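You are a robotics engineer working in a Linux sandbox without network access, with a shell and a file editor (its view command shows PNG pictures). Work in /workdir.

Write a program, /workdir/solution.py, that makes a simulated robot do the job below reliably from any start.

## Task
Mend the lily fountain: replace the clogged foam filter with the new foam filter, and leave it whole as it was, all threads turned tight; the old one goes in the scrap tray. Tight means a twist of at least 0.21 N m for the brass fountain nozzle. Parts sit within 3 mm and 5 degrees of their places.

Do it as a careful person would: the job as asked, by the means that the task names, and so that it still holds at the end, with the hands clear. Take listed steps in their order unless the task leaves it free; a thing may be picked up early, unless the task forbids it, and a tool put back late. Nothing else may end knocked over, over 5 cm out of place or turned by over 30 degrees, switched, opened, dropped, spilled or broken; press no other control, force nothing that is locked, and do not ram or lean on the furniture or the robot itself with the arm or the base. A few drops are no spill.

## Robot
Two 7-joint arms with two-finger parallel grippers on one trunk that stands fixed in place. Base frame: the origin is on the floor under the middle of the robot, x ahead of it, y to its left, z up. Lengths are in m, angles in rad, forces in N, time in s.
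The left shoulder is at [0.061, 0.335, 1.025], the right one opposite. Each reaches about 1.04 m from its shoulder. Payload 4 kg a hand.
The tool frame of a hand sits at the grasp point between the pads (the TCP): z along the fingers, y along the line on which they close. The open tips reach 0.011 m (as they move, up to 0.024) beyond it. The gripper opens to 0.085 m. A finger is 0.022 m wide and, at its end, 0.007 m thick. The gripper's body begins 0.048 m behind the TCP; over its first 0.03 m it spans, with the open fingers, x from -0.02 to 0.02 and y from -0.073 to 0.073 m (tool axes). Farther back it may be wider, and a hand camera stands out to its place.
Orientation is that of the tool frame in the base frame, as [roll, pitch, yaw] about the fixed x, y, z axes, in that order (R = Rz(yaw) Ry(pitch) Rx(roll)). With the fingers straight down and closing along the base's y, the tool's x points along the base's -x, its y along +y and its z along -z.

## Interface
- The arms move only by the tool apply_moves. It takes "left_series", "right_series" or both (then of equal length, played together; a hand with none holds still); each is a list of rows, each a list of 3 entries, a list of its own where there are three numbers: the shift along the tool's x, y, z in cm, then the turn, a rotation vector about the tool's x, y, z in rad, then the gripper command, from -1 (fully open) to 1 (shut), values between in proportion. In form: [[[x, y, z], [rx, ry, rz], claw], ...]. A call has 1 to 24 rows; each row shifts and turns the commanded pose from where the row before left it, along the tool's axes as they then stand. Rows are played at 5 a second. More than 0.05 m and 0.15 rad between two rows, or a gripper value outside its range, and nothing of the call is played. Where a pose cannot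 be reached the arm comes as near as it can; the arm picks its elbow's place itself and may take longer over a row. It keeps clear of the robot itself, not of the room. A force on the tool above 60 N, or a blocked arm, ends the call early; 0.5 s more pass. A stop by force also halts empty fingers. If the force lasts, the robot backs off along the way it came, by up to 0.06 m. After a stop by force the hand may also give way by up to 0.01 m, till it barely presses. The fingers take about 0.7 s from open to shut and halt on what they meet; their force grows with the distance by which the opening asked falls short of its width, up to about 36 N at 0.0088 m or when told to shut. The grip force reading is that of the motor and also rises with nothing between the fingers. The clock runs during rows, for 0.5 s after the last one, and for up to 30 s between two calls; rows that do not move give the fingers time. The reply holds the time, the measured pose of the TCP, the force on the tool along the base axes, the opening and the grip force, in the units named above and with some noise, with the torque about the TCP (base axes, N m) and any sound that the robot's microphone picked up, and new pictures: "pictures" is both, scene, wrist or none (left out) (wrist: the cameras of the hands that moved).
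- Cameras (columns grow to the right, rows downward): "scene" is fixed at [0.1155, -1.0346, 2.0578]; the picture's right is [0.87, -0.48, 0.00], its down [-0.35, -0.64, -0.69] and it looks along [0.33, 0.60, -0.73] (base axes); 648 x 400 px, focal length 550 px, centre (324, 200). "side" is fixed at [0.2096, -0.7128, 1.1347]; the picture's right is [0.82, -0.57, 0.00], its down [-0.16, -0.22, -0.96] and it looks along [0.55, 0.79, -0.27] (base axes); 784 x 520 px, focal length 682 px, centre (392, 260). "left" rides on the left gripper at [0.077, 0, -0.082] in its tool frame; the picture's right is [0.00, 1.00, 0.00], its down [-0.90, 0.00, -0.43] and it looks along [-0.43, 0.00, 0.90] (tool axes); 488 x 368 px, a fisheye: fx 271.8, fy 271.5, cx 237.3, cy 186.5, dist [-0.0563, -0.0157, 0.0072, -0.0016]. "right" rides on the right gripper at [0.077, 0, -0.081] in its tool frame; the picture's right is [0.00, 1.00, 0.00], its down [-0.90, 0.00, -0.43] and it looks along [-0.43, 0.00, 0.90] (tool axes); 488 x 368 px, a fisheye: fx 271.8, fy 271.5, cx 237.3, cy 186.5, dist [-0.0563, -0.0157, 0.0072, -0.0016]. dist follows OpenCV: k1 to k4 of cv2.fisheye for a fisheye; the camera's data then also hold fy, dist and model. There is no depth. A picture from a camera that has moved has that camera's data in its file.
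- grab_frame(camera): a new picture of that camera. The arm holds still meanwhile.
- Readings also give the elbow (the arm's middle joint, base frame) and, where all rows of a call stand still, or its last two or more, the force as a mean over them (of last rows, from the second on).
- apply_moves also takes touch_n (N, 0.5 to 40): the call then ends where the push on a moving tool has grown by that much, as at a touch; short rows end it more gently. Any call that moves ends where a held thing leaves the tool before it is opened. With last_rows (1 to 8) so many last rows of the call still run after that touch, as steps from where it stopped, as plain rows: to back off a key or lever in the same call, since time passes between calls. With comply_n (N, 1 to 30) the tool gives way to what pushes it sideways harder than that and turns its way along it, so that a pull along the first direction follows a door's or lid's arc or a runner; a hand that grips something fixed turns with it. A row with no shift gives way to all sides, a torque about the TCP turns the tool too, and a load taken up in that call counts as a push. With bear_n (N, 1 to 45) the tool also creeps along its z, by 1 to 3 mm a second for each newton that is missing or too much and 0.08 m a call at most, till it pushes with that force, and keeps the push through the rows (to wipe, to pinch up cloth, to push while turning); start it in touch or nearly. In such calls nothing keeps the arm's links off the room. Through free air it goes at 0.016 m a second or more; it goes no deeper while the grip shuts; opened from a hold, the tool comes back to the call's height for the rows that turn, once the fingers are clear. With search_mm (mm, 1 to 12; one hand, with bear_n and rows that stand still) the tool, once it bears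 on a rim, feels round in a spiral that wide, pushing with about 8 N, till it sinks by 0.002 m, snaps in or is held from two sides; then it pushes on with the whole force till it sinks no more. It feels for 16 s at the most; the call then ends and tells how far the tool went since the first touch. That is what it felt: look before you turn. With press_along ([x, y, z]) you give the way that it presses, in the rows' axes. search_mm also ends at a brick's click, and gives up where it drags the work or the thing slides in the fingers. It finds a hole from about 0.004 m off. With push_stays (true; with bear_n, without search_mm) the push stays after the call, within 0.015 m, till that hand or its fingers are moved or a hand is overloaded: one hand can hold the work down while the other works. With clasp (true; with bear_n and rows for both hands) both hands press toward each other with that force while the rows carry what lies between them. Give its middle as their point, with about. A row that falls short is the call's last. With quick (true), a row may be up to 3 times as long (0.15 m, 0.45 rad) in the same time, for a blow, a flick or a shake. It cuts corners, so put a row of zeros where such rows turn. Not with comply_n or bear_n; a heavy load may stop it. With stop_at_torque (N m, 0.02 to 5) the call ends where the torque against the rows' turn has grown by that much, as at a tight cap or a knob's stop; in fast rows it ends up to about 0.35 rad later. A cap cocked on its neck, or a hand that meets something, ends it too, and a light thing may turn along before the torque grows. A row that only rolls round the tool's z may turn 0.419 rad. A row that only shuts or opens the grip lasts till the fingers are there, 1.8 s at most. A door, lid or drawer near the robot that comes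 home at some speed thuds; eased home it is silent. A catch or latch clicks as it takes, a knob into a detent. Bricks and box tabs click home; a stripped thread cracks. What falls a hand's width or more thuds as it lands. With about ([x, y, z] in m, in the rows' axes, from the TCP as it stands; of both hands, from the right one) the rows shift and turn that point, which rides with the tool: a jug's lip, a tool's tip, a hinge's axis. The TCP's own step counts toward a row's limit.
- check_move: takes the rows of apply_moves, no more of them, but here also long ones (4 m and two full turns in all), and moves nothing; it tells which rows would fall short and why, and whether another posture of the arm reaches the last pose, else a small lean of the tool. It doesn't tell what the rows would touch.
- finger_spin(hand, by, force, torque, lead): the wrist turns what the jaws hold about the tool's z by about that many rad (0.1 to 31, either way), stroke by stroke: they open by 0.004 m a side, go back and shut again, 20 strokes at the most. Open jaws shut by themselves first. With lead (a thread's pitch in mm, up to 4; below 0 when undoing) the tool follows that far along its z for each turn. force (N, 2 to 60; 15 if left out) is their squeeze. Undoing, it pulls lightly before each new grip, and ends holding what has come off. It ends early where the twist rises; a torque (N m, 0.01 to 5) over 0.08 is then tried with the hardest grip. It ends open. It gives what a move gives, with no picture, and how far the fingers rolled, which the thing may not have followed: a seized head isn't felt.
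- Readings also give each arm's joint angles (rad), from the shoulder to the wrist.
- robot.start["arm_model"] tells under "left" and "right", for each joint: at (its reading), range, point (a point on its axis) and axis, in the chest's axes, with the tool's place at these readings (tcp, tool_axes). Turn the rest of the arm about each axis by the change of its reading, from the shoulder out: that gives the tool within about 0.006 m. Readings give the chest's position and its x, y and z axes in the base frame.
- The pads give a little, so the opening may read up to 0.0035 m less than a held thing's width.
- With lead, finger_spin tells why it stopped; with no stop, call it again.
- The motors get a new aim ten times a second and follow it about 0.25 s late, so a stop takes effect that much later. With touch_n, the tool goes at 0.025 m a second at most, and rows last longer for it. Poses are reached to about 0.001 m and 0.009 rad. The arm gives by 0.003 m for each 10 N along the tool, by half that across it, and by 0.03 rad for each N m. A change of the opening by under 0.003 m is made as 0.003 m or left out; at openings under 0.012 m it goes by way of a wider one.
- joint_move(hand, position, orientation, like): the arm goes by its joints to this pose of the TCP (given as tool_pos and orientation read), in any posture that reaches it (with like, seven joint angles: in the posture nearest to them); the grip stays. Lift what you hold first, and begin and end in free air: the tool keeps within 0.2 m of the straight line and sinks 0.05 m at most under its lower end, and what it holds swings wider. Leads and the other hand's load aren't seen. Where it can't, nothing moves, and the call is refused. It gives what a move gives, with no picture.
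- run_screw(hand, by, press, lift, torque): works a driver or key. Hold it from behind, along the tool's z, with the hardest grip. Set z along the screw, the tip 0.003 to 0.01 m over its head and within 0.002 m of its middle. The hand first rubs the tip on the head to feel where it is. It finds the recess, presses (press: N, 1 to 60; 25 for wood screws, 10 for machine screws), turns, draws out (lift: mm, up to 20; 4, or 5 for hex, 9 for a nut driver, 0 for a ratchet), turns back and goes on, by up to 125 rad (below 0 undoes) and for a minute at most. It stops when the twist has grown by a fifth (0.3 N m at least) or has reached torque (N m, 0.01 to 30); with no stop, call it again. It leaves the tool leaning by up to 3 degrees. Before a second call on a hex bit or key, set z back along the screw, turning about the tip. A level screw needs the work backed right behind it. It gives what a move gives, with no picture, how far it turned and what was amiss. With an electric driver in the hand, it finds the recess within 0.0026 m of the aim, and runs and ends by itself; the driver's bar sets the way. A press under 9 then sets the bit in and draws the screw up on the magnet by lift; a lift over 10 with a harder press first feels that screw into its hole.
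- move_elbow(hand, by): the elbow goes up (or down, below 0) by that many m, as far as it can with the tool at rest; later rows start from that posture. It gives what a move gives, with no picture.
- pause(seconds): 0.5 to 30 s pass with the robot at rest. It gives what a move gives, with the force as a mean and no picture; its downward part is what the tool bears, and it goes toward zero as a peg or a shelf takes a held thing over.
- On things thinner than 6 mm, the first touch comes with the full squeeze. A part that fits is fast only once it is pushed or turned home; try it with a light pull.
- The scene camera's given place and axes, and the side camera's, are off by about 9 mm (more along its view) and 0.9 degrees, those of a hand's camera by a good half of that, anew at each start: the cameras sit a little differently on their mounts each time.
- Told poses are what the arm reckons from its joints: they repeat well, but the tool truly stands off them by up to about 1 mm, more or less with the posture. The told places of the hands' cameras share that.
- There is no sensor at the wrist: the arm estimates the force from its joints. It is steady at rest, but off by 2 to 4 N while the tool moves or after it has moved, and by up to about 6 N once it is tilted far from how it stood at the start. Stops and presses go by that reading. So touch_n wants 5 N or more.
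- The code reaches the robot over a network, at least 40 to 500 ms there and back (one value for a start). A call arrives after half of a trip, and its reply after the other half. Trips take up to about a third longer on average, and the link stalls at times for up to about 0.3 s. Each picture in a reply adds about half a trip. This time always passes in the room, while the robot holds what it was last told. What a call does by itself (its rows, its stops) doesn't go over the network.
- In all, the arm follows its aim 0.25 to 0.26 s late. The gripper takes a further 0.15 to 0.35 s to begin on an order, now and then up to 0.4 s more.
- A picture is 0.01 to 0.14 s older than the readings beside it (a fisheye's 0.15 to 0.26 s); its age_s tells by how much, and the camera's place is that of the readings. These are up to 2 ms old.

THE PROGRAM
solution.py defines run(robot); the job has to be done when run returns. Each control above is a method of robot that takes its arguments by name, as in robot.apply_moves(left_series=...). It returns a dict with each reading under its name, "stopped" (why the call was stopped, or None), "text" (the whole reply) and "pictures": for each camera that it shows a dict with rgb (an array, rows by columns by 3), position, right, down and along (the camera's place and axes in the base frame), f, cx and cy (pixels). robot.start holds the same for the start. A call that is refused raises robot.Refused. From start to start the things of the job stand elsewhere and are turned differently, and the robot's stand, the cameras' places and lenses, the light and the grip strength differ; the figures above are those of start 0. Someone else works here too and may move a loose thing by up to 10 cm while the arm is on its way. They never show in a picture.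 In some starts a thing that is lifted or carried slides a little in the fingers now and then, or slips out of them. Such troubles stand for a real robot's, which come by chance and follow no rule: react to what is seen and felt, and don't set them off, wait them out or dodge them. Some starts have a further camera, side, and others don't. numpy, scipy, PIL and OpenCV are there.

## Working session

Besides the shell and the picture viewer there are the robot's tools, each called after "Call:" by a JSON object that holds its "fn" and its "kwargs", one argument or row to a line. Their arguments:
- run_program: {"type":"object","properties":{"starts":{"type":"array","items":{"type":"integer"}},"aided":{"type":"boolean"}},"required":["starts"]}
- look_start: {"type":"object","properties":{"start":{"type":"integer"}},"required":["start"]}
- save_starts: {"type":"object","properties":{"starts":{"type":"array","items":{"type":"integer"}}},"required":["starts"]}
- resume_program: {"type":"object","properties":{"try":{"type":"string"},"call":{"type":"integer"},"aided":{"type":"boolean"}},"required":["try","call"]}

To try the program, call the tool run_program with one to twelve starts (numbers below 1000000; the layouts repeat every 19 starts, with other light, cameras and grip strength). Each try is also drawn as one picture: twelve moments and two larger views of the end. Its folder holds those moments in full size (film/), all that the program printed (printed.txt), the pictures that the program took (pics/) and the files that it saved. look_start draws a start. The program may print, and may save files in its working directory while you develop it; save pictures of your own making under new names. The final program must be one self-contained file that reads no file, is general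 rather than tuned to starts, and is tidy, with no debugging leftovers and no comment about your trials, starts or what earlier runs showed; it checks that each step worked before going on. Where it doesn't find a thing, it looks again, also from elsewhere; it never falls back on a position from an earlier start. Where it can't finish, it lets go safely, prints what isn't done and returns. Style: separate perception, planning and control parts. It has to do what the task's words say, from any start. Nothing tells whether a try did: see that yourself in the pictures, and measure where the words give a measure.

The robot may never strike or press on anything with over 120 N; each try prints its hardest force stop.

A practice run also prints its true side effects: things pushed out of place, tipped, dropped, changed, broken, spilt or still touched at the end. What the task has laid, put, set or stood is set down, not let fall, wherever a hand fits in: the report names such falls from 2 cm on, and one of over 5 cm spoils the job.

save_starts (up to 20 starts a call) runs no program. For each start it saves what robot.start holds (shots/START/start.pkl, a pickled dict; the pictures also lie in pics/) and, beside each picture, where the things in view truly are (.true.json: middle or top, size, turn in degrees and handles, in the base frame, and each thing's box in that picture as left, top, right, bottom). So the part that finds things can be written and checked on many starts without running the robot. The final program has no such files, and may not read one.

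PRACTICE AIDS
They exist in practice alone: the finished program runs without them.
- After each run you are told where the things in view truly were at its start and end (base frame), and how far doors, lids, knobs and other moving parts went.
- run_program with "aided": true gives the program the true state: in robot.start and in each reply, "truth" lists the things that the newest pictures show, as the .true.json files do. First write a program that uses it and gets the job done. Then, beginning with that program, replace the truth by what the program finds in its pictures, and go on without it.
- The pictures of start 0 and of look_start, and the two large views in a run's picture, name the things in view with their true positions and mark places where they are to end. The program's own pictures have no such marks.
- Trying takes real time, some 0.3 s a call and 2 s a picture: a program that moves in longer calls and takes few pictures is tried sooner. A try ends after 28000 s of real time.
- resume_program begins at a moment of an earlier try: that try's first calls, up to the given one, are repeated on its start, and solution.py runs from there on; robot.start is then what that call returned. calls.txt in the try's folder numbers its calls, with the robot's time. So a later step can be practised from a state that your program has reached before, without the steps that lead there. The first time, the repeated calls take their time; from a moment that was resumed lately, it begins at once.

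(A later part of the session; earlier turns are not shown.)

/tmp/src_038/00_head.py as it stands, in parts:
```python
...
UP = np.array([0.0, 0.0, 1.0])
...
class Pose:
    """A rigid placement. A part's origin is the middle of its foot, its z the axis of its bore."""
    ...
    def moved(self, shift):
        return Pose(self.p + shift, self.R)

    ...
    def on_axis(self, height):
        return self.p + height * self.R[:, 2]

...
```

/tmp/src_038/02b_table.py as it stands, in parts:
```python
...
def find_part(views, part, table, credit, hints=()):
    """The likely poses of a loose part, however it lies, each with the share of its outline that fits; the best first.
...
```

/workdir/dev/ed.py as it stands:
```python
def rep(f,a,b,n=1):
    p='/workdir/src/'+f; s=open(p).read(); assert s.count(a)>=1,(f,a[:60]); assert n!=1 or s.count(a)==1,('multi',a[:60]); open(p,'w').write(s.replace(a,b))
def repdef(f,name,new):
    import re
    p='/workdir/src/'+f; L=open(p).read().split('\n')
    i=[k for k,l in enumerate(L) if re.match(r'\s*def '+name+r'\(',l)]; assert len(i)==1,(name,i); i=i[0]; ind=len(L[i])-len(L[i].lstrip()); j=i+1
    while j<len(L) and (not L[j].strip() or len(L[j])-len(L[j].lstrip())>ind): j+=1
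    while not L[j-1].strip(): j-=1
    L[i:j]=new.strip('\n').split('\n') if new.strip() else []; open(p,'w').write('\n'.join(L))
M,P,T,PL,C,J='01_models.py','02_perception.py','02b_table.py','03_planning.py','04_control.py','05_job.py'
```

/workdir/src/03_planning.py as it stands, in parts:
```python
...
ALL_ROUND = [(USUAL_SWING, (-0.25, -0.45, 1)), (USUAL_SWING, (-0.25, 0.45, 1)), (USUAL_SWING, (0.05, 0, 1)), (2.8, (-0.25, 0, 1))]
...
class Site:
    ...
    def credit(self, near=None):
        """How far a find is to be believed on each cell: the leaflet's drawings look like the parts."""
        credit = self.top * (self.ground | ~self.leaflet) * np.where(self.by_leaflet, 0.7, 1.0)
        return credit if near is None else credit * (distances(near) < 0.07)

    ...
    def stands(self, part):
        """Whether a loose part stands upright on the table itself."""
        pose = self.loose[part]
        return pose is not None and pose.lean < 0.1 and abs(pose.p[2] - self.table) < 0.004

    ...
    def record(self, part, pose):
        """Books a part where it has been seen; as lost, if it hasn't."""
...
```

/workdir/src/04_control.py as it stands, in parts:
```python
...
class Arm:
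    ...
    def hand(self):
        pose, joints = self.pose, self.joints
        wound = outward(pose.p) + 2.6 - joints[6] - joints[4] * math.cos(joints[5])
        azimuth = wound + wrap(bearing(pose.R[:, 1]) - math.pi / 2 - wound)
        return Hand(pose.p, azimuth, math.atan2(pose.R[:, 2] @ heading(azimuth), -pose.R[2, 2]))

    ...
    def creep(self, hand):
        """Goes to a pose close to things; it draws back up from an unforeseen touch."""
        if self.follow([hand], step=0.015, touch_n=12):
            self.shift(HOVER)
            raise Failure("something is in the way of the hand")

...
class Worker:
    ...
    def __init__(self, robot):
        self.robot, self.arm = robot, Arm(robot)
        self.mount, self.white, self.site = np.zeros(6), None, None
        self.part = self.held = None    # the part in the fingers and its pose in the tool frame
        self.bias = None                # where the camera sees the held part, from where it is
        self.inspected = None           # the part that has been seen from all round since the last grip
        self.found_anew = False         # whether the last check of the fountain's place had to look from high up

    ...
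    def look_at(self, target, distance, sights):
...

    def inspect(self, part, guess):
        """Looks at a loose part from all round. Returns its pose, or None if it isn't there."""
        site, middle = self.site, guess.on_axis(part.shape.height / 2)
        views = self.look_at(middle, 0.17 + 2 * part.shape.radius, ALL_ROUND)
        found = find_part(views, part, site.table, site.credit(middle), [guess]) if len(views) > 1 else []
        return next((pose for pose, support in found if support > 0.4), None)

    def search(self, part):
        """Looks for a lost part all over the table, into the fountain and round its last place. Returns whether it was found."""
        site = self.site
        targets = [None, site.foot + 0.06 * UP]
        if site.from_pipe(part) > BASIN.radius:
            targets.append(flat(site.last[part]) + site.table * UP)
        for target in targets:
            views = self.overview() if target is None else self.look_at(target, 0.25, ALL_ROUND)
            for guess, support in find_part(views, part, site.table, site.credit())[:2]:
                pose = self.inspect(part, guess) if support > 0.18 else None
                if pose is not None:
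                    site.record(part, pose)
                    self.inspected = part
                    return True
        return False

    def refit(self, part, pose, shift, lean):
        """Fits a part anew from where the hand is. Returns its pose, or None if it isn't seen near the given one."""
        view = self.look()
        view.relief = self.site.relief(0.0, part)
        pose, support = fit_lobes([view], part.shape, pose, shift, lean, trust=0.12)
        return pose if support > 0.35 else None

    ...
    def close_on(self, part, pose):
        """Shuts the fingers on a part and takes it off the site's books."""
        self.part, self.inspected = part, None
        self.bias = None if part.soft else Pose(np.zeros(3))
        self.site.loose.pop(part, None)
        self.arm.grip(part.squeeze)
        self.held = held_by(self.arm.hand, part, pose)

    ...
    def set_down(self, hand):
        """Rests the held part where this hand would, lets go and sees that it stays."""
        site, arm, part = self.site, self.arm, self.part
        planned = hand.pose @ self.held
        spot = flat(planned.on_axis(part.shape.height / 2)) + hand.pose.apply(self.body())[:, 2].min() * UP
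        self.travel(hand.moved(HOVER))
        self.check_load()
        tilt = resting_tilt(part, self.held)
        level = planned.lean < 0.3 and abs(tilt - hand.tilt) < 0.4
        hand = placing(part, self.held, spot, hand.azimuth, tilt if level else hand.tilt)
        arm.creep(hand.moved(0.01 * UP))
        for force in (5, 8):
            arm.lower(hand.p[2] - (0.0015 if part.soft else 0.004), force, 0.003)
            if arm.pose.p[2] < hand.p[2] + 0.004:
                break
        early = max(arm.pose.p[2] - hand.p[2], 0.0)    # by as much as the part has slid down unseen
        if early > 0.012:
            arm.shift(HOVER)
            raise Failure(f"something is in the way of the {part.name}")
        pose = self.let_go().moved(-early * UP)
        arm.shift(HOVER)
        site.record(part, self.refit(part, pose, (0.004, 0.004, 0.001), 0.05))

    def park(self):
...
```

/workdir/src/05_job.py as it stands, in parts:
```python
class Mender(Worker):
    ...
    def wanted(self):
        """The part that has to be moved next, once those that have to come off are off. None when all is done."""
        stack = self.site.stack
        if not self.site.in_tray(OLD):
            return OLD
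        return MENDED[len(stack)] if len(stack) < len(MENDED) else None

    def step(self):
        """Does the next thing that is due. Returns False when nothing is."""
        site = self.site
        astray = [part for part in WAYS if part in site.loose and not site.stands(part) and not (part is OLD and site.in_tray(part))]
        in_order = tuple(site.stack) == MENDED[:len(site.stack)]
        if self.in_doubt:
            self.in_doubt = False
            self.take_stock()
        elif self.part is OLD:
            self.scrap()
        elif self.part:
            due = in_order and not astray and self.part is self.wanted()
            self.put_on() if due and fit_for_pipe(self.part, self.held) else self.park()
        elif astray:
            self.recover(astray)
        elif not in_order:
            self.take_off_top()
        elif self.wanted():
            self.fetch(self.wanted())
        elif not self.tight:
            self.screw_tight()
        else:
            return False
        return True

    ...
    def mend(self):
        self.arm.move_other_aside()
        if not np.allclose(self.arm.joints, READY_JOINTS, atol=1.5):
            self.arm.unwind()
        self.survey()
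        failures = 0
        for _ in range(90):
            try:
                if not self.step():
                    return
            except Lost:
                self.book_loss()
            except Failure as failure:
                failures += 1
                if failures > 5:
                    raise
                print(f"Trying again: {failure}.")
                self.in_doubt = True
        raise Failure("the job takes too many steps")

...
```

```bash
cd /workdir; cat src/00_head.py src/01_models.py; cat dev/wrap.py
```

```text
"""Mend the lily fountain: change its foam filter and put it together again.

The file has four parts: what is known of the things (models), perception, planning and control.
Lengths are in m and angles in rad, in the robot's base frame unless said otherwise.
"""
import copy
import itertools
import math
from contextlib import suppress
from dataclasses import dataclass, field, replace
from functools import cached_property, lru_cache

import cv2
import numpy as np
from scipy import ndimage
from scipy.spatial.transform import Rotation
from scipy.stats import siegelslopes

UP = np.array([0.0, 0.0, 1.0])


class Failure(Exception):
    """A step of the job could not be done."""


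class Lost(Exception):
    """The held part has left the fingers."""


def rot(vector):
    return Rotation.from_rotvec(vector).as_matrix()


def rotvec(matrix):
    return Rotation.from_matrix(matrix).as_rotvec()


def heading(angle):
    return np.array([math.cos(angle), math.sin(angle), 0.0])


def bearing(vector):
    return math.atan2(vector[1], vector[0])


def wrap(angle, period=2 * math.pi):
    return (angle + period / 2) % period - period / 2


def flat(vector):
    return np.array([vector[0], vector[1], 0.0])


def norm(vector):
    return float(np.linalg.norm(vector))


@dataclass
class Pose:
    """A rigid placement. A part's origin is the middle of its foot, its z the axis of its bore."""
    p: np.ndarray
    R: np.ndarray = field(default_factory=lambda: np.eye(3))

    def __matmul__(self, other):
        return Pose(self.p + self.R @ other.p, self.R @ other.R)

    def inverse(self):
        return Pose(-self.R.T @ self.p, self.R.T)

    def apply(self, points):
        return points @ self.R.T + self.p

    def moved(self, shift):
        return Pose(self.p + shift, self.R)

    def turned(self, vector, about):
        turn = rot(vector)
        return Pose(about + turn @ (self.p - about), turn @ self.R)

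    def on_axis(self, height):
        return self.p + height * self.R[:, 2]

    @property
    def lean(self):
        return math.acos(np.clip(self.R[2, 2], -1, 1))



# ------------------------------------------------------------------------------------- models

class Shape:
    """A round body made of convex pieces, each given by its rings.

    A ring is (radius, height) in mm; a third figure is the depth of the eight lobes of a rim.
    A hollow body also has the rings of its upper face, from the axis outward. The mouths are
    the heights at which a dark bore shows from below and from above.
    """
    STEPS = 64

    def __init__(self, colour, *pieces, hollow=None, mouths=None):
        angles = np.linspace(0, 2 * math.pi, self.STEPS, endpoint=False)

        def ring(radius, height, lobes=0.0):
            radii = radius + lobes * np.cos(8 * angles)
            return np.c_[radii * np.cos(angles), radii * np.sin(angles), np.full(self.STEPS, height)] / 1000

        self.colour = colour
        self.hollow = None if hollow is None else np.array(hollow).T / 1000
        self.mouths = None if mouths is None else np.array(mouths) / 1000
        self.pieces = [np.vstack([ring(*r) for r in piece]) for piece in pieces]
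        self.points = np.vstack(self.pieces)
        self.height = self.points[:, 2].max()
        self.radius = np.hypot(*self.points[:, :2].T).max()
        widest = max(self.pieces, key=lambda piece: piece[:, 0].max())
        self.bulk = (widest[:, 2].min() + widest[:, 2].max()) / 2    # the height about which most of it lies
        self.lobed = any(len(r) > 2 for piece in pieces for r in piece)

    def squashed(self, width):
        """The shape pressed to this width along its y."""
        shape = copy.copy(self)
        shape.pieces = [piece * (1, min(width / 2 / self.radius, 1), 1) for piece in self.pieces]
        return shape


@dataclass(frozen=True, eq=False)
class Part:
    """A part and the way it is held. Held in another way, it still equals itself."""
    name: str
    shape: Shape
    seat: float            # height of its foot over the table when it sits on the fountain
    hold: float            # height on its axis at which the pads take it
    width: float           # its diameter there
    opening: float         # of the fingers that come to take it
    squeeze: float         # the opening asked for to hold it
    tilt: float = 0.75     # the hand leans this much, so that the pipe passes in front of its body
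    depth: float = 0.0073  # how far beyond the TCP the pads hold it
    soft: bool = False

    def __eq__(self, other):
        return isinstance(other, Part) and self.name == other.name

    def __hash__(self):
        return hash(self.name)


BASIN = Shape("teal", [(78, 0), (87.6, 15), (94.6, 30), (101.1, 43.1), (100.3, 45)],    # with the pump's core and the pipe
              hollow=[(5, 171), (6, 45), (17, 45), (18, 16), (35, 16), (36, 8), (78, 8), (81, 25), (90, 30), (91, 45), (102, 45)])
OLD = Part("clogged filter", Shape("brown", [(28, 0), (28, 24)]), 0.016, 0.0197, 0.056, 0.070, 0.048, soft=True)
NEW = Part("new filter", Shape("blue", [(28, 0), (28, 24)]), 0.016, 0.0197, 0.056, 0.070, 0.046, soft=True)
COVER = Part("pump cover", Shape("grey", [(35.2, 0), (35.2, 35), (34.9, 35.8)], [(15.9, 36), (15.9, 57.6)], mouths=(33, 57.6)),
             0.016, 0.0567, 0.032, 0.054, 0.020)
LARGE = Part("large dish", Shape("green", [(22, 0), (68, 18.9, 2.4), (66.1, 20.8, 2.4)], [(13.9, 10), (13.9, 44.6)],
                                 hollow=[(14, 45), (15, 10), (35, 10), (64, 21), (70, 21)]), 0.074, 0.0386, 0.028, 0.050, 0.015)
SMALL = Part("small dish", Shape("pink", [(23, 0), (23, 6)], [(23, 6), (46, 19.1, 1.5), (44.2, 20.9, 1.5)], [(14, 10), (14, 39.9)],
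                                 hollow=[(14, 40), (15, 10), (24, 10), (43, 21), (47, 21)]), 0.119, 0.0346, 0.028, 0.050, 0.015)
NOZZLE = Part("nozzle", Shape("brass", [(13.4, 0), (13.5, 16.7), (10.2, 22), (6.8, 28), (3.3, 34)]),
              0.159, 0.0095, 0.027, 0.049, 0.0, tilt=0.0, depth=0.015)
FOUND = (OLD, COVER, LARGE, SMALL, NOZZLE)    # on the pipe from the bottom up
MENDED = (NEW, COVER, LARGE, SMALL, NOZZLE)
FOLDS = {COVER: 18, LARGE: 8, SMALL: 8}       # slots or lobes, which have to point as they did before
WAYS = {part: [part] for part in (NEW, *FOUND)}    # to hold each part, the usual one first
WAYS[COVER].append(replace(COVER, hold=0.018, width=0.070, opening=0.085, squeeze=0.063))    # by its drum

PIPE_TOP, CORE_TOP = 0.171, 0.045
THREAD_PITCH = 0.00125
TRAY = (0.13, 0.10, 0.022)
TRAY_FLOOR, TRAY_RADIUS = 0.004, math.hypot(*TRAY[:2]) / 2

SHOULDER = np.array([0.061, 0.335, 1.025])    # of the left arm, which does the work
UPPER_ARM, FOREARM, WRIST_TO_TCP = 0.4208, 0.3143, 0.31
FULL_OPENING = 0.085
CAMERA = np.array([0.077, 0, -0.082])         # in the tool frame
HAND_BODY = np.array([                        # boxes in the tool frame: palm, wrist and camera
    [(-0.022, -0.042, -0.13), (0.022, 0.042, -0.048)],
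    [(-0.055, -0.040, -0.115), (0.045, 0.040, -0.077)],
    [(-0.045, -0.045, -0.21), (0.082, 0.045, -0.133)],
    [(0.040, -0.022, -0.133), (0.080, 0.022, -0.085)],
    [(0.075, -0.022, -0.102), (0.097, 0.022, -0.078)]])


def finger_boxes(width):
    """Boxes in the tool frame that hold the pads and their links at this opening."""
    half, tip = width / 2, 0.024 - 0.013 * (width / FULL_OPENING) ** 2
    one_side = ((0.011, half, half + 0.008, tip - 0.038, tip),
                (0.011, half, half + 0.018, tip - 0.045, tip - 0.022),
                (0.014, half + 0.002, half + 0.031, tip - 0.060, tip - 0.038),
                (0.020, 0.012, max(0.062, half + 0.031), -0.09, tip - 0.055))
    return np.array([[(-x, side * y0, z0), (x, side * y1, z1)] for side in (-1, 1) for x, y0, y1, z0, z1 in one_side])


@dataclass(frozen=True)
class Hand:
    """A pose of the hand whose fingers close along a level line.

    The fingers point straight down at tilt 0 and lean toward the azimuth as the tilt grows; the
    camera is then underneath. The azimuth isn't wrapped, so it also tells how the wrist is wound.
    """
    p: np.ndarray
    azimuth: float
    tilt: float

    @cached_property
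    def pose(self):
        return Pose(self.p, rot(self.azimuth * UP) @ rot([0, -self.tilt, 0]) @ np.diag([-1.0, 1.0, -1.0]))

    def moved(self, shift):
        return replace(self, p=self.p + shift)

    def toward(self, other, share):
        return Hand(self.p + share * (other.p - self.p), self.azimuth + share * (other.azimuth - self.azimuth),
                    self.tilt + share * (other.tilt - self.tilt))


def outward(point):
    """The azimuth from the shoulder to a point."""
    return bearing(point - SHOULDER)



# ======================= DEV ONLY =======================
import pickle as _pk, sys as _sys, traceback as _tb, time as _time
np.set_printoptions(precision=1,suppress=True,linewidth=200)
_L=None; _T={}; _N=[0,0]; _M=[None]
_KEY={SMALL:'small lily',LARGE:'large lily',COVER:'pump cover',OLD:'clogged',NEW:'new foam',NOZZLE:'nozzle'}
def log(*a): print(*a,file=_L,flush=True)
def _tr(part):
    t=next((t for k,t in _T.items() if _KEY[part] in k),None); return t
def _err(part,pose):
    t=_tr(part)
    if t is None or pose is None: return ''
    return f"err {(pose.on_axis(part.shape.height/2)-t['centre'])*1000} lean {math.degrees(pose.lean):.0f}/{t['tilt']}"
class _Robot:
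    def __init__(s,r): s.r=r; s.start=r.start; s.Refused=r.Refused
    def __getattr__(s,name):
        def call(**kw):
            _N[1]+=1; rep=getattr(s.r,name)(**kw); fr=[f.name for f in _tb.extract_stack()[-7:-1] if f.name not in('play','<genexpr>','call','w','note')]
            for t in rep.get('truth') or []: _T[t['name']]=t
            if name=='grab_frame':
                _N[0]+=1; m=_M[0]
                _pk.dump(dict(pic=rep['pictures']['left'],rep={k:v for k,v in m.arm.reading.items() if k not in('pictures','text','truth')},truth=rep.get('truth'),mount=m.mount,white=m.white),open(f'snap_{_N[0]:03d}_{fr[-2]}_left.pkl','wb')); log(f'   snap {_N[0]} {fr[-2]}')
            elif name!='pause':
                o={k:(len(v) if 'series' in k else v) for k,v in kw.items() if k not in('press_along','hand','like','position','orientation')}; h=[l for l in rep['text'].split('\n') if 'heard' in l]
                log(f"#{_N[1]} {rep['time_s']:.0f}s {'>'.join(fr[-2:])}",*o.values(),rep['left_tool_pos'],'F',rep['left_contact_force'],'w',rep['left_gripper_width'],rep['left_grip_force'],'q',np.array(rep['left_joint angles']),(rep['stopped'] or '')[:150].replace('(left hand)',''),*h)
            return rep
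        return call
def _hook(cls,name,after):
    f=getattr(cls,name)
    def w(self,*a,**k):
        try: r=f(self,*a,**k)
        except Exception as e: log(f'  !{name} {e!r}'); raise
        s=after(self,r,*a)
        if s is not None: log(f'  ={name}',s)
        return r
    setattr(cls,name,w)
def _fe(m): 
    t=_T.get('fountain basin'); return '' if t is None else (m-np.array(t['centre'])+0.0855*UP)*1000
_hook(Worker,'calibrate',lambda s,r,*a:f'mount {s.mount*1000} foot {r[0]*1000} {_fe(r[0])} sup {r[2]:.2f}')
_hook(Worker,'check_load',lambda s,r:f'{s.part.name} held {s.held.p*1000} tilt {upright_tilt(s.held):.2f} {_err(s.part,r.tool@s.held)}')
_hook(Worker,'still_there',lambda s,r,p:f'{p.name} {r} {_err(p,s.site.loose[p])}')
_hook(Site,'record',lambda s,r,p,q:f'{p.name} {q and q.p*1000} {_err(p,q)}')
_hook(Worker,'inspect',lambda s,r,p,q:f'{p.name} {r is not None} guess {_err(p,q)} final {_err(p,r)}')
_hook(Worker,'fountain_stayed',lambda s,r,v:f'{r} {_fe(s.site.foot)}')
_hook(Worker,'locate_tray',lambda s,r:f"{s.site.tray.p*1000} {(s.site.tray.p-_T['scrap']['top'])*1000 if 'scrap' in _T else ''}")
_hook(Mender,'nozzle_rise',lambda s,r:f"{r if r is None else round(r*1000,1)} {(_tr(NOZZLE) or {}).get('centre')} {(_tr(NOZZLE) or {}).get('yaw')}")
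_hook(Mender,'holds_twist',lambda s,r:r)
def _pp(p): return None if p is None else (p.p,p.R)
def _dump(s,f):
    t=s.site
    _pk.dump(dict(foot=t.foot,homes={k.name:_pp(v) for k,v in t.homes.items()},stack=[p.name for p in t.stack],loose={k.name:_pp(v) for k,v in t.loose.items()},tray=_pp(t.tray),top=np.packbits(t.top>0),ground=np.packbits(t.ground),mount=s.mount,white=s.white,part=s.part and s.part.name,held=_pp(s.held),bias=_pp(s.bias),claw=s.arm.claw,tight=s.tight,hand=(s.arm.hand.p,s.arm.hand.azimuth,s.arm.hand.tilt),opening=s.arm.opening),open(f,'wb'))
_hook(Mender,'survey',lambda s,r:_dump(s,f'state_{_N[1]:03d}.pkl'))
def _state(s,r):
    _dump(s,f'state_{_N[1]:03d}.pkl')
    return f"STEP call {_N[1]} hold {s.part and s.part.name} stack {[p.name[:5] for p in s.site.stack]} loose { {p.name[:5]:None if q is None else (q.p*1000).round().tolist() for p,q in s.site.loose.items()} }"
_hook(Mender,'step',_state)
for _n in ('fit','find_part'):
    def _mk(f,_n=_n):
        def w(*a,**k):
            r=f(*a,**k); c=_tb.extract_stack()[-2].name
            if c[0]!='<' and c not in('find_part','find_basin','fit_lobes'): log(f'     {_n} in {c}:', [((q.p*1000).round().tolist(),round(q.lean,2),round(float(u),2)) for q,u in r[:3]] if _n=='find_part' else f'sup {r[1]:.2f} d {(r[0].p-a[2].p)*1000}')
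            return r
        return w
    globals()[_n]=_mk(globals()[_n])
_init=Mender.__init__
def _i(s,r): _init(s,r); _M[0]=s
Mender.__init__=_i
# deliberate drops, to practise the recovery
import os as _os, json as _json
_K=_os.getcwd().split('start')[-1].split('_')[0]
_D=_json.load(open('/workdir/dev/drops.json')).get(_K)
if _D and 'gap' in _D:
    _park=Worker.park
    def _p(s):
        if _D.get('done') or not s.part.name.startswith(_D['part']): return _park(s)
        site,part=s.site,s.part; relief=site.relief(0.003); far=cv2.distanceTransform((~site.leaflet).astype('u1'),cv2.DIST_L2,5)*CELL
        room=cv2.distanceTransform((site.ground&(site.heights()==0)).astype('u1'),cv2.DIST_L2,5)*CELL
        spots=grid_points(site.table)[(abs(far-part.shape.radius-_D['gap'])<0.002)&(room>part.shape.radius)][::3]
        for spot in sorted(spots,key=lambda p:abs(p[1]-site.foot[1]-_D['dy'])+0.3*p[0]):
            for az in swings(spot,5.8):
                hand=placing(part,s.held,spot,az,resting_tilt(part,s.held))
                if workable(hand,relief,hand_points(part.opening)) and route(site,s.arm.hand,hand.moved(HOVER),s.body(),0.015):
                    g=site.ground.copy(); _D['done']=1; s.set_down(hand); log('DROP parked',spot); site.ground=g; site.lose(part); return
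        log('no spot'); _D['done']=1; _park(s)
    Worker.park=_p
elif _D:
    _travel=Worker.travel
    def _t(s,goal):
        if _D.get('done') or s.part is None or not s.part.name.startswith(_D['part']): return _travel(s,goal)
        _D['n']=_D.get('n',1)-1
        if _D['n']>0: return _travel(s,goal)
        _D['done']=1; arm=s.arm; part=s.part
        poses=[arm.pose]+[h.pose for h in straightened(route(s.site,arm.hand,goal,s.body(),0.015))]
        rows=[r for a,b in zip(poses,poses[1:]) for r in rows_between(a,b,arm.claw,0.02)]
        k=_D['row']%len(rows); arm.claw=1-2*(part.opening+0.005)/FULL_OPENING
        rows=rows[:k]+[[r[0],r[1],arm.claw] for r in (rows[k:]+[[[0,0,0],[0,0,0],0]]*5)[:6]]
        log('DROP',_D,len(rows)); arm.play(rows); arm.wait(1.5); raise Lost
    Worker.travel=_t
if _D:
    _step=Mender.step
    def _s(s):
        if _D.get('done') and _D.get('stop',1) and not s.part and all(s.site.stands(p) or s.site.in_tray(p) for p in s.site.loose): log('RECOVERED'); print('RECOVERED'); return False
        return _step(s)
    Mender.step=_s
_run=run
def run(robot):
    global _L
    _L=open('log.txt','w'); t=_time.time()
    for x in robot.start.get('truth') or []: _T[x['name']]=x
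    try: _run(_Robot(robot))
    except Exception: _tb.print_exc(file=_L); _L.flush(); print(_tb.format_exc()[-600:])
    log('real',_time.time()-t)
```

```bash
cd /workdir; cat src/03_planning.py
```

```text
# ----------------------------------------------------------------------------------- planning

HOVER = 0.06 * UP
CLUTTER_HEIGHT = 0.27    # taken for whatever stands on the table and is no part of the job
LEAFLET_SLOPE = 1.6      # the leaflet leans back from the robot, no more steeply than this
SHADOW = 0.035           # how far round a thing the table doesn't look bare
USUAL_SWING = 0.45       # of the hand from the outward azimuth: it keeps the wrist clear of its limits
WIDEST_TURN = 0.393      # of the hand from that swing when it puts a part on the pipe
SQUARE, ASKEW = [0.0], [-0.2, 0.2, -0.4, 0.4]    # how far the pads may have to press a lying part into line
# Ways to look at a thing: the hand's swing, and the ray from the camera to the thing in the tool frame.
STRAIGHT_ON = (USUAL_SWING, (-0.2, 0, 1))
ALL_ROUND = [(USUAL_SWING, (-0.25, -0.45, 1)), (USUAL_SWING, (-0.25, 0.45, 1)), (USUAL_SWING, (0.05, 0, 1)), (2.8, (-0.25, 0, 1))]


def footprint(points):
    """The outline on the grid of a convex body with these points."""
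    return cv2.convexHull(np.c_[cell_of(points)[::-1]].astype("i4"))


def height_map(things, table):
    """How high over the table these shapes, each with its pose, reach on each cell."""
    layers = [np.zeros(CELLS)]
    for shape, pose in things:
        if shape.hollow is not None and pose.lean < 0.2:
            layers.append(np.interp(distances(pose.p), *shape.hollow, right=-1) + pose.p[2] - table)
        else:
            layers += [cv2.fillConvexPoly(np.zeros(CELLS), footprint(points), points[:, 2].max() - table)
                       for points in map(pose.apply, shape.pieces)]
    return np.max(layers, axis=0).astype("f4")


class Site:
    """What is known of the table and the things on it."""

    def __init__(self, foot, homes, bare, tray):
        self.foot = foot                # the middle of the basin's underside
        self.homes = homes              # each part's pose on the fountain, from the foot
        self.stack = list(FOUND)        # the parts on the pipe
        self.loose = {}                 # the poses of the parts lying about; None where it isn't known
        self.last = {}                  # where each part was last seen or let go
        self.tray = tray
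        self.top = np.zeros(CELLS, "u1")
        cv2.fillConvexPoly(self.top, cv2.convexHull(cv2.findNonZero(bare.astype("u1"))), 1)
        self.ground = bare | (distances(foot) < BASIN.radius + SHADOW) & (self.top > 0)    # where the job's things may stand
        if tray is not None:
            self.ground |= (distances(tray.p) < TRAY_RADIUS) & (self.top > 0)
        self.leaflet, behind = find_leaflet(self.ground, self.top)
        self.by_leaflet = cv2.dilate(self.leaflet.astype("u1"), disc(0.04)) > 0
        self.clutter = np.clip(np.where(self.by_leaflet, LEAFLET_SLOPE * behind, np.inf), 0, CLUTTER_HEIGHT)

    @property
    def table(self):
        return self.foot[2]

    def explain(self, middle, radius):
        """Marks the table under a known thing and its shadow as ground."""
        self.ground |= (distances(middle) < radius + SHADOW * ~self.leaflet) & (self.top > 0)

    def credit(self, near=None):
        """How far a find is to be believed on each cell: the leaflet's drawings look like the parts."""
        credit = self.top * (self.ground | ~self.leaflet) * np.where(self.by_leaflet, 0.7, 1.0)
        return credit if near is None else credit * (distances(near) < 0.07)

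    def home(self, part):
        return self.homes[part].moved(self.foot)

    def seat(self, part):
        """A part's pose on the fountain, true to the pipe's axis."""
        return Pose(self.foot + part.seat * UP, rot(bearing(self.homes[part].R[:, 0]) * UP))

    def turn_home(self, part, pose):
        """The turn about the upright from this pose to a part's home, less by whole slots or lobes if it is too wide."""
        if part not in FOLDS:
            return 0.0
        turn, pitch = wrap(bearing(self.homes[part].R[:, 0]) - bearing(pose.R[:, 0])), 2 * math.pi / FOLDS[part]
        return turn - math.copysign(pitch * math.ceil(max(abs(turn) - WIDEST_TURN, 0) / pitch), turn)

    def in_tray(self, part):
        pose = self.loose.get(part)
        if pose is None or self.tray is None:
            return False
        points = self.tray.inverse().apply(pose.apply(part.shape.points))
        return (abs(points[:, :2]) < np.array(TRAY[:2]) / 2).all() and points[:, 2].min() < TRAY_FLOOR + 0.005

    def stands(self, part):
        """Whether a loose part stands upright on the table itself."""
        pose = self.loose[part]
        return pose is not None and pose.lean < 0.1 and abs(pose.p[2] - self.table) < 0.004

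    def from_pipe(self, part):
        """How far from the pipe's axis a part was last seen."""
        return norm(flat(self.last.get(part, self.foot) - self.foot))

    def record(self, part, pose):
        """Books a part where it has been seen; as lost, if it hasn't."""
        if pose is None:
            return self.lose(part)
        self.last[part] = pose.on_axis(part.shape.height / 2)
        if norm(pose.p - self.foot - part.seat * UP) < (0.008 if part is NOZZLE else 0.004) and pose.lean < 0.12:
            self.loose.pop(part, None)
            self.stack.append(part)
        elif pose.lean < 0.15 and abs(pose.p[2] - self.table) < 0.005:
            self.loose[part] = Pose(flat(pose.p) + self.table * UP, rot(bearing(pose.R[:, 0]) * UP))
            self.explain(pose.p, part.shape.radius)
        else:
            self.loose[part] = pose

    def lose(self, part):
        """Books a part's place as unknown."""
        self.stack = [other for other in self.stack if other != part]
        self.loose[part] = None

    def loose_heights(self, without=None):
        """The height over the table of the loose parts on each cell."""
        things = [(part.shape, pose) for part, pose in self.loose.items() if pose is not None and part != without]
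        return height_map(things, self.table)

    def heights(self, without=None):
        """The height over the table of all that stands on each cell."""
        fountain = [(BASIN, Pose(self.foot))] + [(part.shape, self.home(part)) for part in self.stack]
        layers = [self.clutter * cv2.morphologyEx(self.top * ~self.ground, cv2.MORPH_OPEN, disc(0.02)),
                  height_map(fountain, self.table), self.loose_heights(without)]
        if self.tray is not None:
            rim = footprint(self.tray.apply(np.array([(x / 2, y / 2, 0) for x in (-1, 1) for y in (-1, 1)]) * TRAY))
            layers.append(cv2.polylines(cv2.fillConvexPoly(np.zeros(CELLS), rim, TRAY_FLOOR), [rim], True, TRAY[2]))
        return np.max(layers, axis=0).astype("f4")

    def relief(self, margin, without=None):
        """The heights in the base frame, with everything widened by a margin."""
        return cv2.dilate(self.heights(without), disc(margin)) + self.table


@lru_cache
def hand_points(opening):
    """Points all over the hand's surface, in the tool frame."""
    points = []
    for low, high in [*finger_boxes(opening), *HAND_BODY]:
        lattice = np.array(list(itertools.product(*(np.linspace(a, b, 2 + int(abs(b - a) / 0.009)) for a, b in zip(low, high)))))
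        points.append(lattice[((lattice == low) | (lattice == high)).any(1)])
    return np.vstack(points)


def loaded_points(part, held):
    return np.vstack([hand_points(part.width), held.apply(part.shape.points)])


def gap(relief, hand, points):
    """How far the lowest of these points on the hand is over the relief."""
    points = hand.pose.apply(points)
    return (points[:, 2] - relief[cell_of(points)]).min()


def wrist_of(hand):
    return hand.p - WRIST_TO_TCP * hand.pose.R[:, 2] - SHOULDER


def ceiling(hand):
    """The greatest height at which the stretched arm holds the hand like this."""
    wrist = wrist_of(hand)
    return hand.p[2] - wrist[2] + math.sqrt(max(0.733 ** 2 - norm(flat(wrist)) ** 2, 0))


def reachable(hand, spare=1.0):
    """Whether the arm holds this pose with room to spare at its joints; with spare 0, whether it just does."""
    wrist = wrist_of(hand)
    distance, swing = norm(wrist), hand.azimuth - outward(hand.p)
    most_swing = 4.4 if abs(hand.tilt) > 0.3 else 6.2
    if not (0.27 + 0.02 * spare < distance < 0.734 - 0.012 * spare and -0.2 + 0.3 * spare < swing < most_swing - 0.4 * spare):
        return False
    line = wrist / distance
    rise = (UP - line * line[2]) / norm(UP - line * line[2])
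    along = (UPPER_ARM ** 2 + distance ** 2 - FOREARM ** 2) / (2 * distance)
    elbow = along * line + math.sqrt(UPPER_ARM ** 2 - along ** 2) * rise
    bend = math.acos(np.clip((wrist - elbow) @ hand.pose.R[:, 2] / FOREARM, -1, 1))
    return bend < 2.0 - 0.3 * spare and norm(flat(elbow)) > 0.06 * spare and flat(elbow) @ wrist > 0


def workable(hand, relief, points):
    """Whether the hand can come straight down to this pose."""
    return reachable(hand) and reachable(hand.moved(HOVER)) and gap(relief, hand, points) > 0.001


def route(site, start, goal, points, clearance):
    """A low way between two poses: up, across over whatever is between them, and down. None if out of reach.

    Where the arm can't lift the hand high enough on the direct line, the hand swings first or last,
    or goes round by the robot's side.
    """
    wide, narrow = site.relief(clearance), site.relief(0.003)
    between = start.toward(goal, 0.5)
    for stations in ([], [replace(start, azimuth=goal.azimuth)], [replace(goal, azimuth=start.azimuth)],
                     [between.moved(-0.15 * heading(outward(between.p)))]):
        line = [start]
        for a, b in zip([start, *stations], [*stations, goal]):
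            count = 1 + int(max(norm(b.p - a.p) / 0.02, abs(b.azimuth - a.azimuth) / 0.1, abs(b.tilt - a.tilt) / 0.1))
            line += [a.toward(b, (k + 1) / count) for k in range(count)]
        heights = ndimage.maximum_filter1d([hand.p[2] + clearance - gap(wide, hand, points) for hand in line], 3)
        heights = np.minimum(np.maximum.accumulate(heights), np.maximum.accumulate(heights[::-1])[::-1])
        way = [hand.moved((min(max(height, hand.p[2]), ceiling(hand)) - hand.p[2]) * UP) for hand, height in zip(line, heights)]
        if all(gap(narrow, hand, points) >= 0 and reachable(hand, 0.0) for hand in way[1:-1]):
            return [*way, goal]
    return None


def straightened(way):
    """The way without the poses that lie close to the straight line between their neighbours."""
    first, last = way[0], way[-1]
    if len(way) < 3:
        return way
    line = last.p - first.p
    offsets = [norm(hand.p - first.p - line * np.clip((hand.p - first.p) @ line / (line @ line + 1e-12), 0, 1)) for hand in way]
    if max(offsets) < 0.002 and abs(last.azimuth - first.azimuth) + abs(last.tilt - first.tilt) < 0.25:
        return [first, last]
    k = int(np.argmax(offsets)) if max(offsets) >= 0.002 else len(way) // 2
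    return straightened(way[:k + 1])[:-1] + straightened(way[k:])


def swings(point, most=4.0):
    """Azimuths for the hand at a point, the most comfortable first."""
    return sorted(outward(point) + np.arange(0.2, most, 0.25), key=lambda a: abs(a - outward(point) - USUAL_SWING))


def gripping(part, pose, azimuth, tilt=None, higher=0.0, farther=0.0, aside=0.0):
    """The hand that holds a part across its axis; by default in the grip with which it goes onto the pipe.

    The hold may be higher on the part, farther out on the pads or aside from their middle.
    """
    hand = Hand(pose.on_axis(part.hold + higher), azimuth, part.tilt if tilt is None else tilt)
    return hand.moved(-hand.pose.R @ (aside, 0, part.depth + farther))


def held_by(hand, part, pose):
    """A part's pose in the tool frame once the flat pads have shut on it and pressed it into line."""
    held = hand.pose.inverse() @ pose
    axis = held.R[:, 2]
    wanted = axis * ((0, 1, 0) if by_ends(held) else (1, 0, 1))
    middle = held.on_axis(part.shape.height / 2 if by_ends(held) else part.hold)
    turn = Rotation.align_vectors([wanted / norm(wanted)], [axis])[0].as_rotvec()
    held = held.turned(turn, middle).moved([0, -middle[1], 0])
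    if part in FOLDS or by_ends(held):
        return held
    return Pose(held.p, np.c_[np.cross([0, 1, 0], held.R[:, 2]), [0, 1, 0], held.R[:, 2]])


def by_ends(held):
    return abs(held.R[1, 2]) > 0.7


def upright_tilt(held):
    """The hand's tilt at which the held part is upright."""
    return math.atan2(-held.R[0, 2], -held.R[2, 2])


def fit_for_pipe(part, held):
    """Whether a part is held well enough to go onto the pipe."""
    return not by_ends(held) and abs(upright_tilt(held) - part.tilt) < 0.12 and norm(held.on_axis(part.hold) - part.depth * UP) < 0.006


def placing(part, held, spot, azimuth, tilt):
    """The hand that rests the held part on a spot."""
    hand = Hand(np.zeros(3), azimuth, tilt)
    pose = hand.pose @ held
    return hand.moved(spot - flat(pose.on_axis(part.shape.height / 2)) - hand.pose.apply(loaded_points(part, held))[:, 2].min() * UP)


def working_grip(site, part):
    """The hand that takes a standing part in the grip for the pipe, or None. Best from the side by which it was taken off."""
    if not site.stands(part):
        return None
    relief, pose = site.relief(0.005, part), site.loose[part]
    azimuths = swings(pose.p)
    if part in FOLDS:
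        same_side = outward(site.foot) + USUAL_SWING + bearing(pose.R[:, 0]) - bearing(site.homes[part].R[:, 0])
        azimuths[:4] = sorted(azimuths[:4], key=lambda azimuth: abs(wrap(azimuth - same_side)) > WIDEST_TURN)
    hands = (gripping(part, pose, azimuth) for azimuth in azimuths)
    return next((hand for hand in hands if workable(hand, relief, hand_points(part.opening))), None)


def pipe_grip(site, part):
    """The hand that takes a part off the pipe, turned clear of whatever has fallen beside it."""
    relief = cv2.dilate(site.loose_heights(), disc(0.005)) + site.table
    hands = [gripping(part, site.seat(part), azimuth) for azimuth in swings(site.foot)]
    return next((hand for hand in hands if reachable(hand, 0.0) and gap(relief, hand, hand_points(part.opening)) > 0.001), hands[0])


def grip_kinds(part, pose, skews):
    """Lists of (azimuth, higher, farther, aside) for a part as it lies: across its axis and, for a nozzle, by its ends."""
    holds = [(0, 0, 0), (0, 0.003, 0), (0.003, 0.003, 0)]
    offside = [(0, 0, -0.005), (0, 0, 0.005)]
    along = [bearing(pose.R[:, 2]) + k * math.pi + skew for skew in skews for k in range(-1, 4)]
    azimuths = swings(pose.p, 5.8) if abs(pose.R[2, 2]) > 0.98 else along
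    kinds = [[(azimuth, *hold) for azimuth in azimuths for hold in some] for some in (holds, offside)]
    if part is NOZZLE and abs(pose.lean - math.pi / 2) < 0.6:
        middle = part.shape.height / 2 - part.hold
        kinds.append([(azimuth + math.pi / 2, middle, farther, 0) for azimuth in along for farther in (-0.003, 0.002)])
    return kinds


def any_grips(site, part, pose, skews):
    """All ways to take a part as it lies; of each kind the most upright hands first."""
    relief = site.relief(0.003, part)
    own = pose.apply(part.shape.points[np.hypot(*part.shape.points[:, :2].T) > part.opening / 2])
    boxes = np.sort(np.vstack([finger_boxes(part.opening), HAND_BODY]), axis=1)
    for kind, tilt in itertools.product(grip_kinds(part, pose, skews), sorted(np.arange(-0.91, 0.8, 0.13), key=abs)):
        for azimuth, *hold in kind:
            hand = gripping(part, pose, azimuth, tilt, *hold)
            if workable(hand, relief, hand_points(part.opening)) and workable(hand, relief, hand_points(part.width)):
                inside = hand.pose.inverse().apply(own)[:, None]
                if not ((inside > boxes[:, 0]) & (inside < boxes[:, 1])).all(2).any():
                    yield hand


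def can_rest(part, held, tilt):
    """Whether the held part gets down to the table at this tilt before the hand does, or all but."""
    pose = placing(part, held, np.zeros(3), 0.0, tilt).pose @ held
    return abs(tilt) < 0.95 and pose.apply(part.shape.points)[:, 2].min() < 0.0025


def can_stand(part, held):
    return not by_ends(held) and can_rest(part, held, upright_tilt(held))


def resting_tilt(part, held):
    """The hand's tilt for setting the held part down: standing, or all but, if the grip allows it; else as near to lying as can be.

    It is eased where the camera would come down on the table.
    """
    if by_ends(held):
        return 0.0
    tilt = upright_tilt(held)
    if not (can_stand(part, held) or can_rest(part, held, 0.9 * tilt)):
        tilt -= math.copysign(math.pi / 2, tilt)
    tilt = float(np.clip(tilt, -0.9, 0.9))
    while tilt > 0.5 and placing(part, held, np.zeros(3), 0.0, tilt).pose.apply(hand_points(part.opening))[:, 2].min() < 0.0015:
        tilt -= 0.02
    return tilt


def righting_grip(site, part, pose, skews=SQUARE):
    """A grip from which a part can be stood upright, or None."""
    return next((hand for hand in any_grips(site, part, pose, skews) if can_stand(part, held_by(hand, part, pose))), None)


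def laying_grip(site, part, pose, skews):
    """A grip from which a part can be laid down better, or None. A dish doesn't stay on its side."""
    grips = ((hand, held_by(hand, part, pose)) for hand in any_grips(site, part, pose, skews) if not part.shape.lobed)
    return next((hand for hand, held in grips if can_rest(part, held, resting_tilt(part, held))), None)


def rescue_grip(site, part):
    """The best way to hold a part as it lies, and the hand that does so; that is None if there is no way."""
    for skews, way, plan in itertools.product((SQUARE, ASKEW), WAYS[part], (righting_grip, laying_grip)):
        hand = plan(site, way, site.loose[part], skews)
        if hand is not None:
            return way, hand
    return part, None


def free_spots(site, part):
    """Spots on the table with room for a part, out of the way of the hand's later work."""
    free = (site.ground & (site.heights(part) == 0)).astype("u1")
    later = [gripping(OLD, site.home(OLD), outward(site.foot) + USUAL_SWING)]
    if site.tray is not None and not site.in_tray(OLD):
        later.append(gripping(OLD, site.tray, outward(site.tray.p) + USUAL_SWING))
    if NEW in site.loose and part is not NEW:
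        later.append(working_grip(site, NEW))
    for hand in filter(None, later):
        points = hand.pose.apply(hand_points(OLD.opening))
        free[cell_of(points[points[:, 2] < site.table + part.shape.height + 0.015])] = 0
    room = cv2.distanceTransform(free, cv2.DIST_L2, 5) * CELL
    return grid_points(site.table)[::8, ::8][room[::8, ::8] > max(part.shape.radius + 0.025, 0.05)]


def resting_place(site, part, held, start, tilt):
    """The hand with this tilt that sets the held part down near by, where it can be taken again. None if there is no room.

    A part that can't be stood upright from this grip is best laid so that it can from the next.
    """
    upright, usual = (Hand(start.p, 0.0, tilt).pose @ held).lean < 0.3, WAYS[part][0]
    relief, load = site.relief(0.012, part), loaded_points(part, held)

    def effort(choice):
        spot, azimuth = choice
        awkward = 0.01 * abs(azimuth - start.azimuth) if abs(tilt) < 0.3 else 0.1 * abs(azimuth - outward(spot) - USUAL_SWING)
        remote = 3 * max(norm(flat(spot - SHOULDER)) - 0.76, 0)
        return norm(flat(spot - start.p)) + norm(spot - site.foot) + awkward + remote

    def handy(pose):
        if upright:
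            return any(workable(gripping(usual, pose, a), relief, hand_points(usual.opening)) for a in swings(pose.p, 1.0))
        return abs(wrap(bearing(-pose.R[:, 2]) - outward(pose.p) - USUAL_SWING)) < 0.3 and righting_grip(site, usual, pose)

    choices = sorted(((spot, azimuth) for spot in free_spots(site, part) for azimuth in swings(spot, 5.8)), key=effort)
    for choosy, (spot, azimuth) in itertools.product((True, False), choices):
        hand = placing(part, held, spot, azimuth, tilt)
        if workable(hand, relief, hand_points(part.opening)) and (not choosy or handy(hand.pose @ held)):
            if route(site, start, hand.moved(HOVER), load, 0.015):
                return hand
    return None


def viewpoint(site, target, distance, sight, points):
    """A hand that has the target in a given sight, from as steeply as can be, or None."""
    relief, (swing, ray) = site.relief(0.02), sight
    for tilt, stretch in itertools.product((0.1, 0.3, 0.5, 0.75), (1.0, 1.3)):
        hand = Hand(target, outward(target) + swing, tilt)
        hand = hand.moved(-hand.pose.R @ (CAMERA + stretch * distance * np.array(ray) / norm(ray)))
        if reachable(hand) and gap(relief, hand, points) > 0.02:
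            return hand
    return None
```

```bash
cd /workdir; rm -rf /tmp/src_039; cp -r src /tmp/src_039; cat > /tmp/e1.py <<'EOF'
exec(open('/workdir/dev/ed.py').read())
rep(C,"""        self.inspected = None           # the part that has been seen from all round since the last grip
""","""        self.doubts = 0                 # reasons to doubt how it lies there: it was picked up askew, or steps have failed
        self.inspected = None           # the part that has been seen from all round since the last grip
""")
repdef(C,'inspect','''
    def inspect(self, part, guess):
        """Looks at a loose part from all round. Returns its pose, or None if it isn't there."""
        site, middle = self.site, guess.on_axis(part.shape.height / 2)
        views = self.look_at(middle, 0.17 + 2 * part.shape.radius, ALL_ROUND)
        found = find_part(views, part, site.table, site.credit(middle), [guess]) if len(views) > 1 else []
        pose = next((pose for pose, support in found if support > 0.4), None)
        if pose is not None:
            self.inspected = part
        return pose
''')
rep(C,"""                    site.record(part, pose)
                    self.inspected = part
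                    return True
""","""                    site.record(part, pose)
                    return True
""")
rep(C,"""        self.bias = None if part.soft else Pose(np.zeros(3))
        self.site.loose.pop(part, None)
""","""        self.bias = None if part.soft else Pose(np.zeros(3))
        self.doubts = int(part in self.site.loose and not self.site.stands(part))
        self.site.loose.pop(part, None)
""")
rep(C,'''        """Rests the held part where this hand would, lets go and sees that it stays."""
''','''        """Rests the held part where this hand would, lets go and sees that it stays.

        If its lie in the fingers is in doubt, it may touch the table much earlier and is inspected afterwards.
        """
''')
rep(C,"""        arm.creep(hand.moved(0.01 * UP))
        for force in (5, 8):
""","""        leeway = 0.035 if self.doubts else 0.012
        arm.creep(hand.moved((leeway - 0.002) * UP))
        for force in (5, 8):
""")
rep(C,"if early > 0.012:","if early > leeway:")
rep(C,"""        site.record(part, self.refit(part, pose, (0.004, 0.004, 0.001), 0.05))
""","""        site.record(part, pose)
        site.record(part, self.inspect(part, pose) if self.doubts else self.refit(part, pose, (0.004, 0.004, 0.001), 0.05))
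""")
rep(J,"""            due = in_order and not astray and self.part is self.wanted()
""","""            due = in_order and not astray and self.part is self.wanted() and self.doubts < 2
""")
rep(J,"""                self.in_doubt = True
        raise""","""                self.in_doubt, self.doubts = True, self.doubts + 1
        raise""")
EOF
python3 /tmp/e1.py; grep -h "=calibrate" runs/039*/*/log.txt 2>/dev/null | head -3; ls runs | tail -5; ls runs/$(ls runs | tail -1) | head -20
```

```text
039_start394
039_start5
039_start6
039_start7
039_start9
calls.txt
film
film.png
log.txt
pics
printed.txt
snap_001_look_past_load_left.pkl
snap_002_look_past_load_left.pkl
snap_003_look_past_load_left.pkl
snap_004_survey_left.pkl
snap_005_survey_left.pkl
snap_006_survey_left.pkl
snap_007_reach_over_pipe_left.pkl
snap_008_centre_on_nozzle_left.pkl
snap_009_centre_on_nozzle_left.pkl
snap_010_centre_on_nozzle_left.pkl
snap_011_check_load_left.pkl
snap_012_check_load_left.pkl
snap_013_refit_left.pkl
snap_014_reach_over_pipe_left.pkl
```

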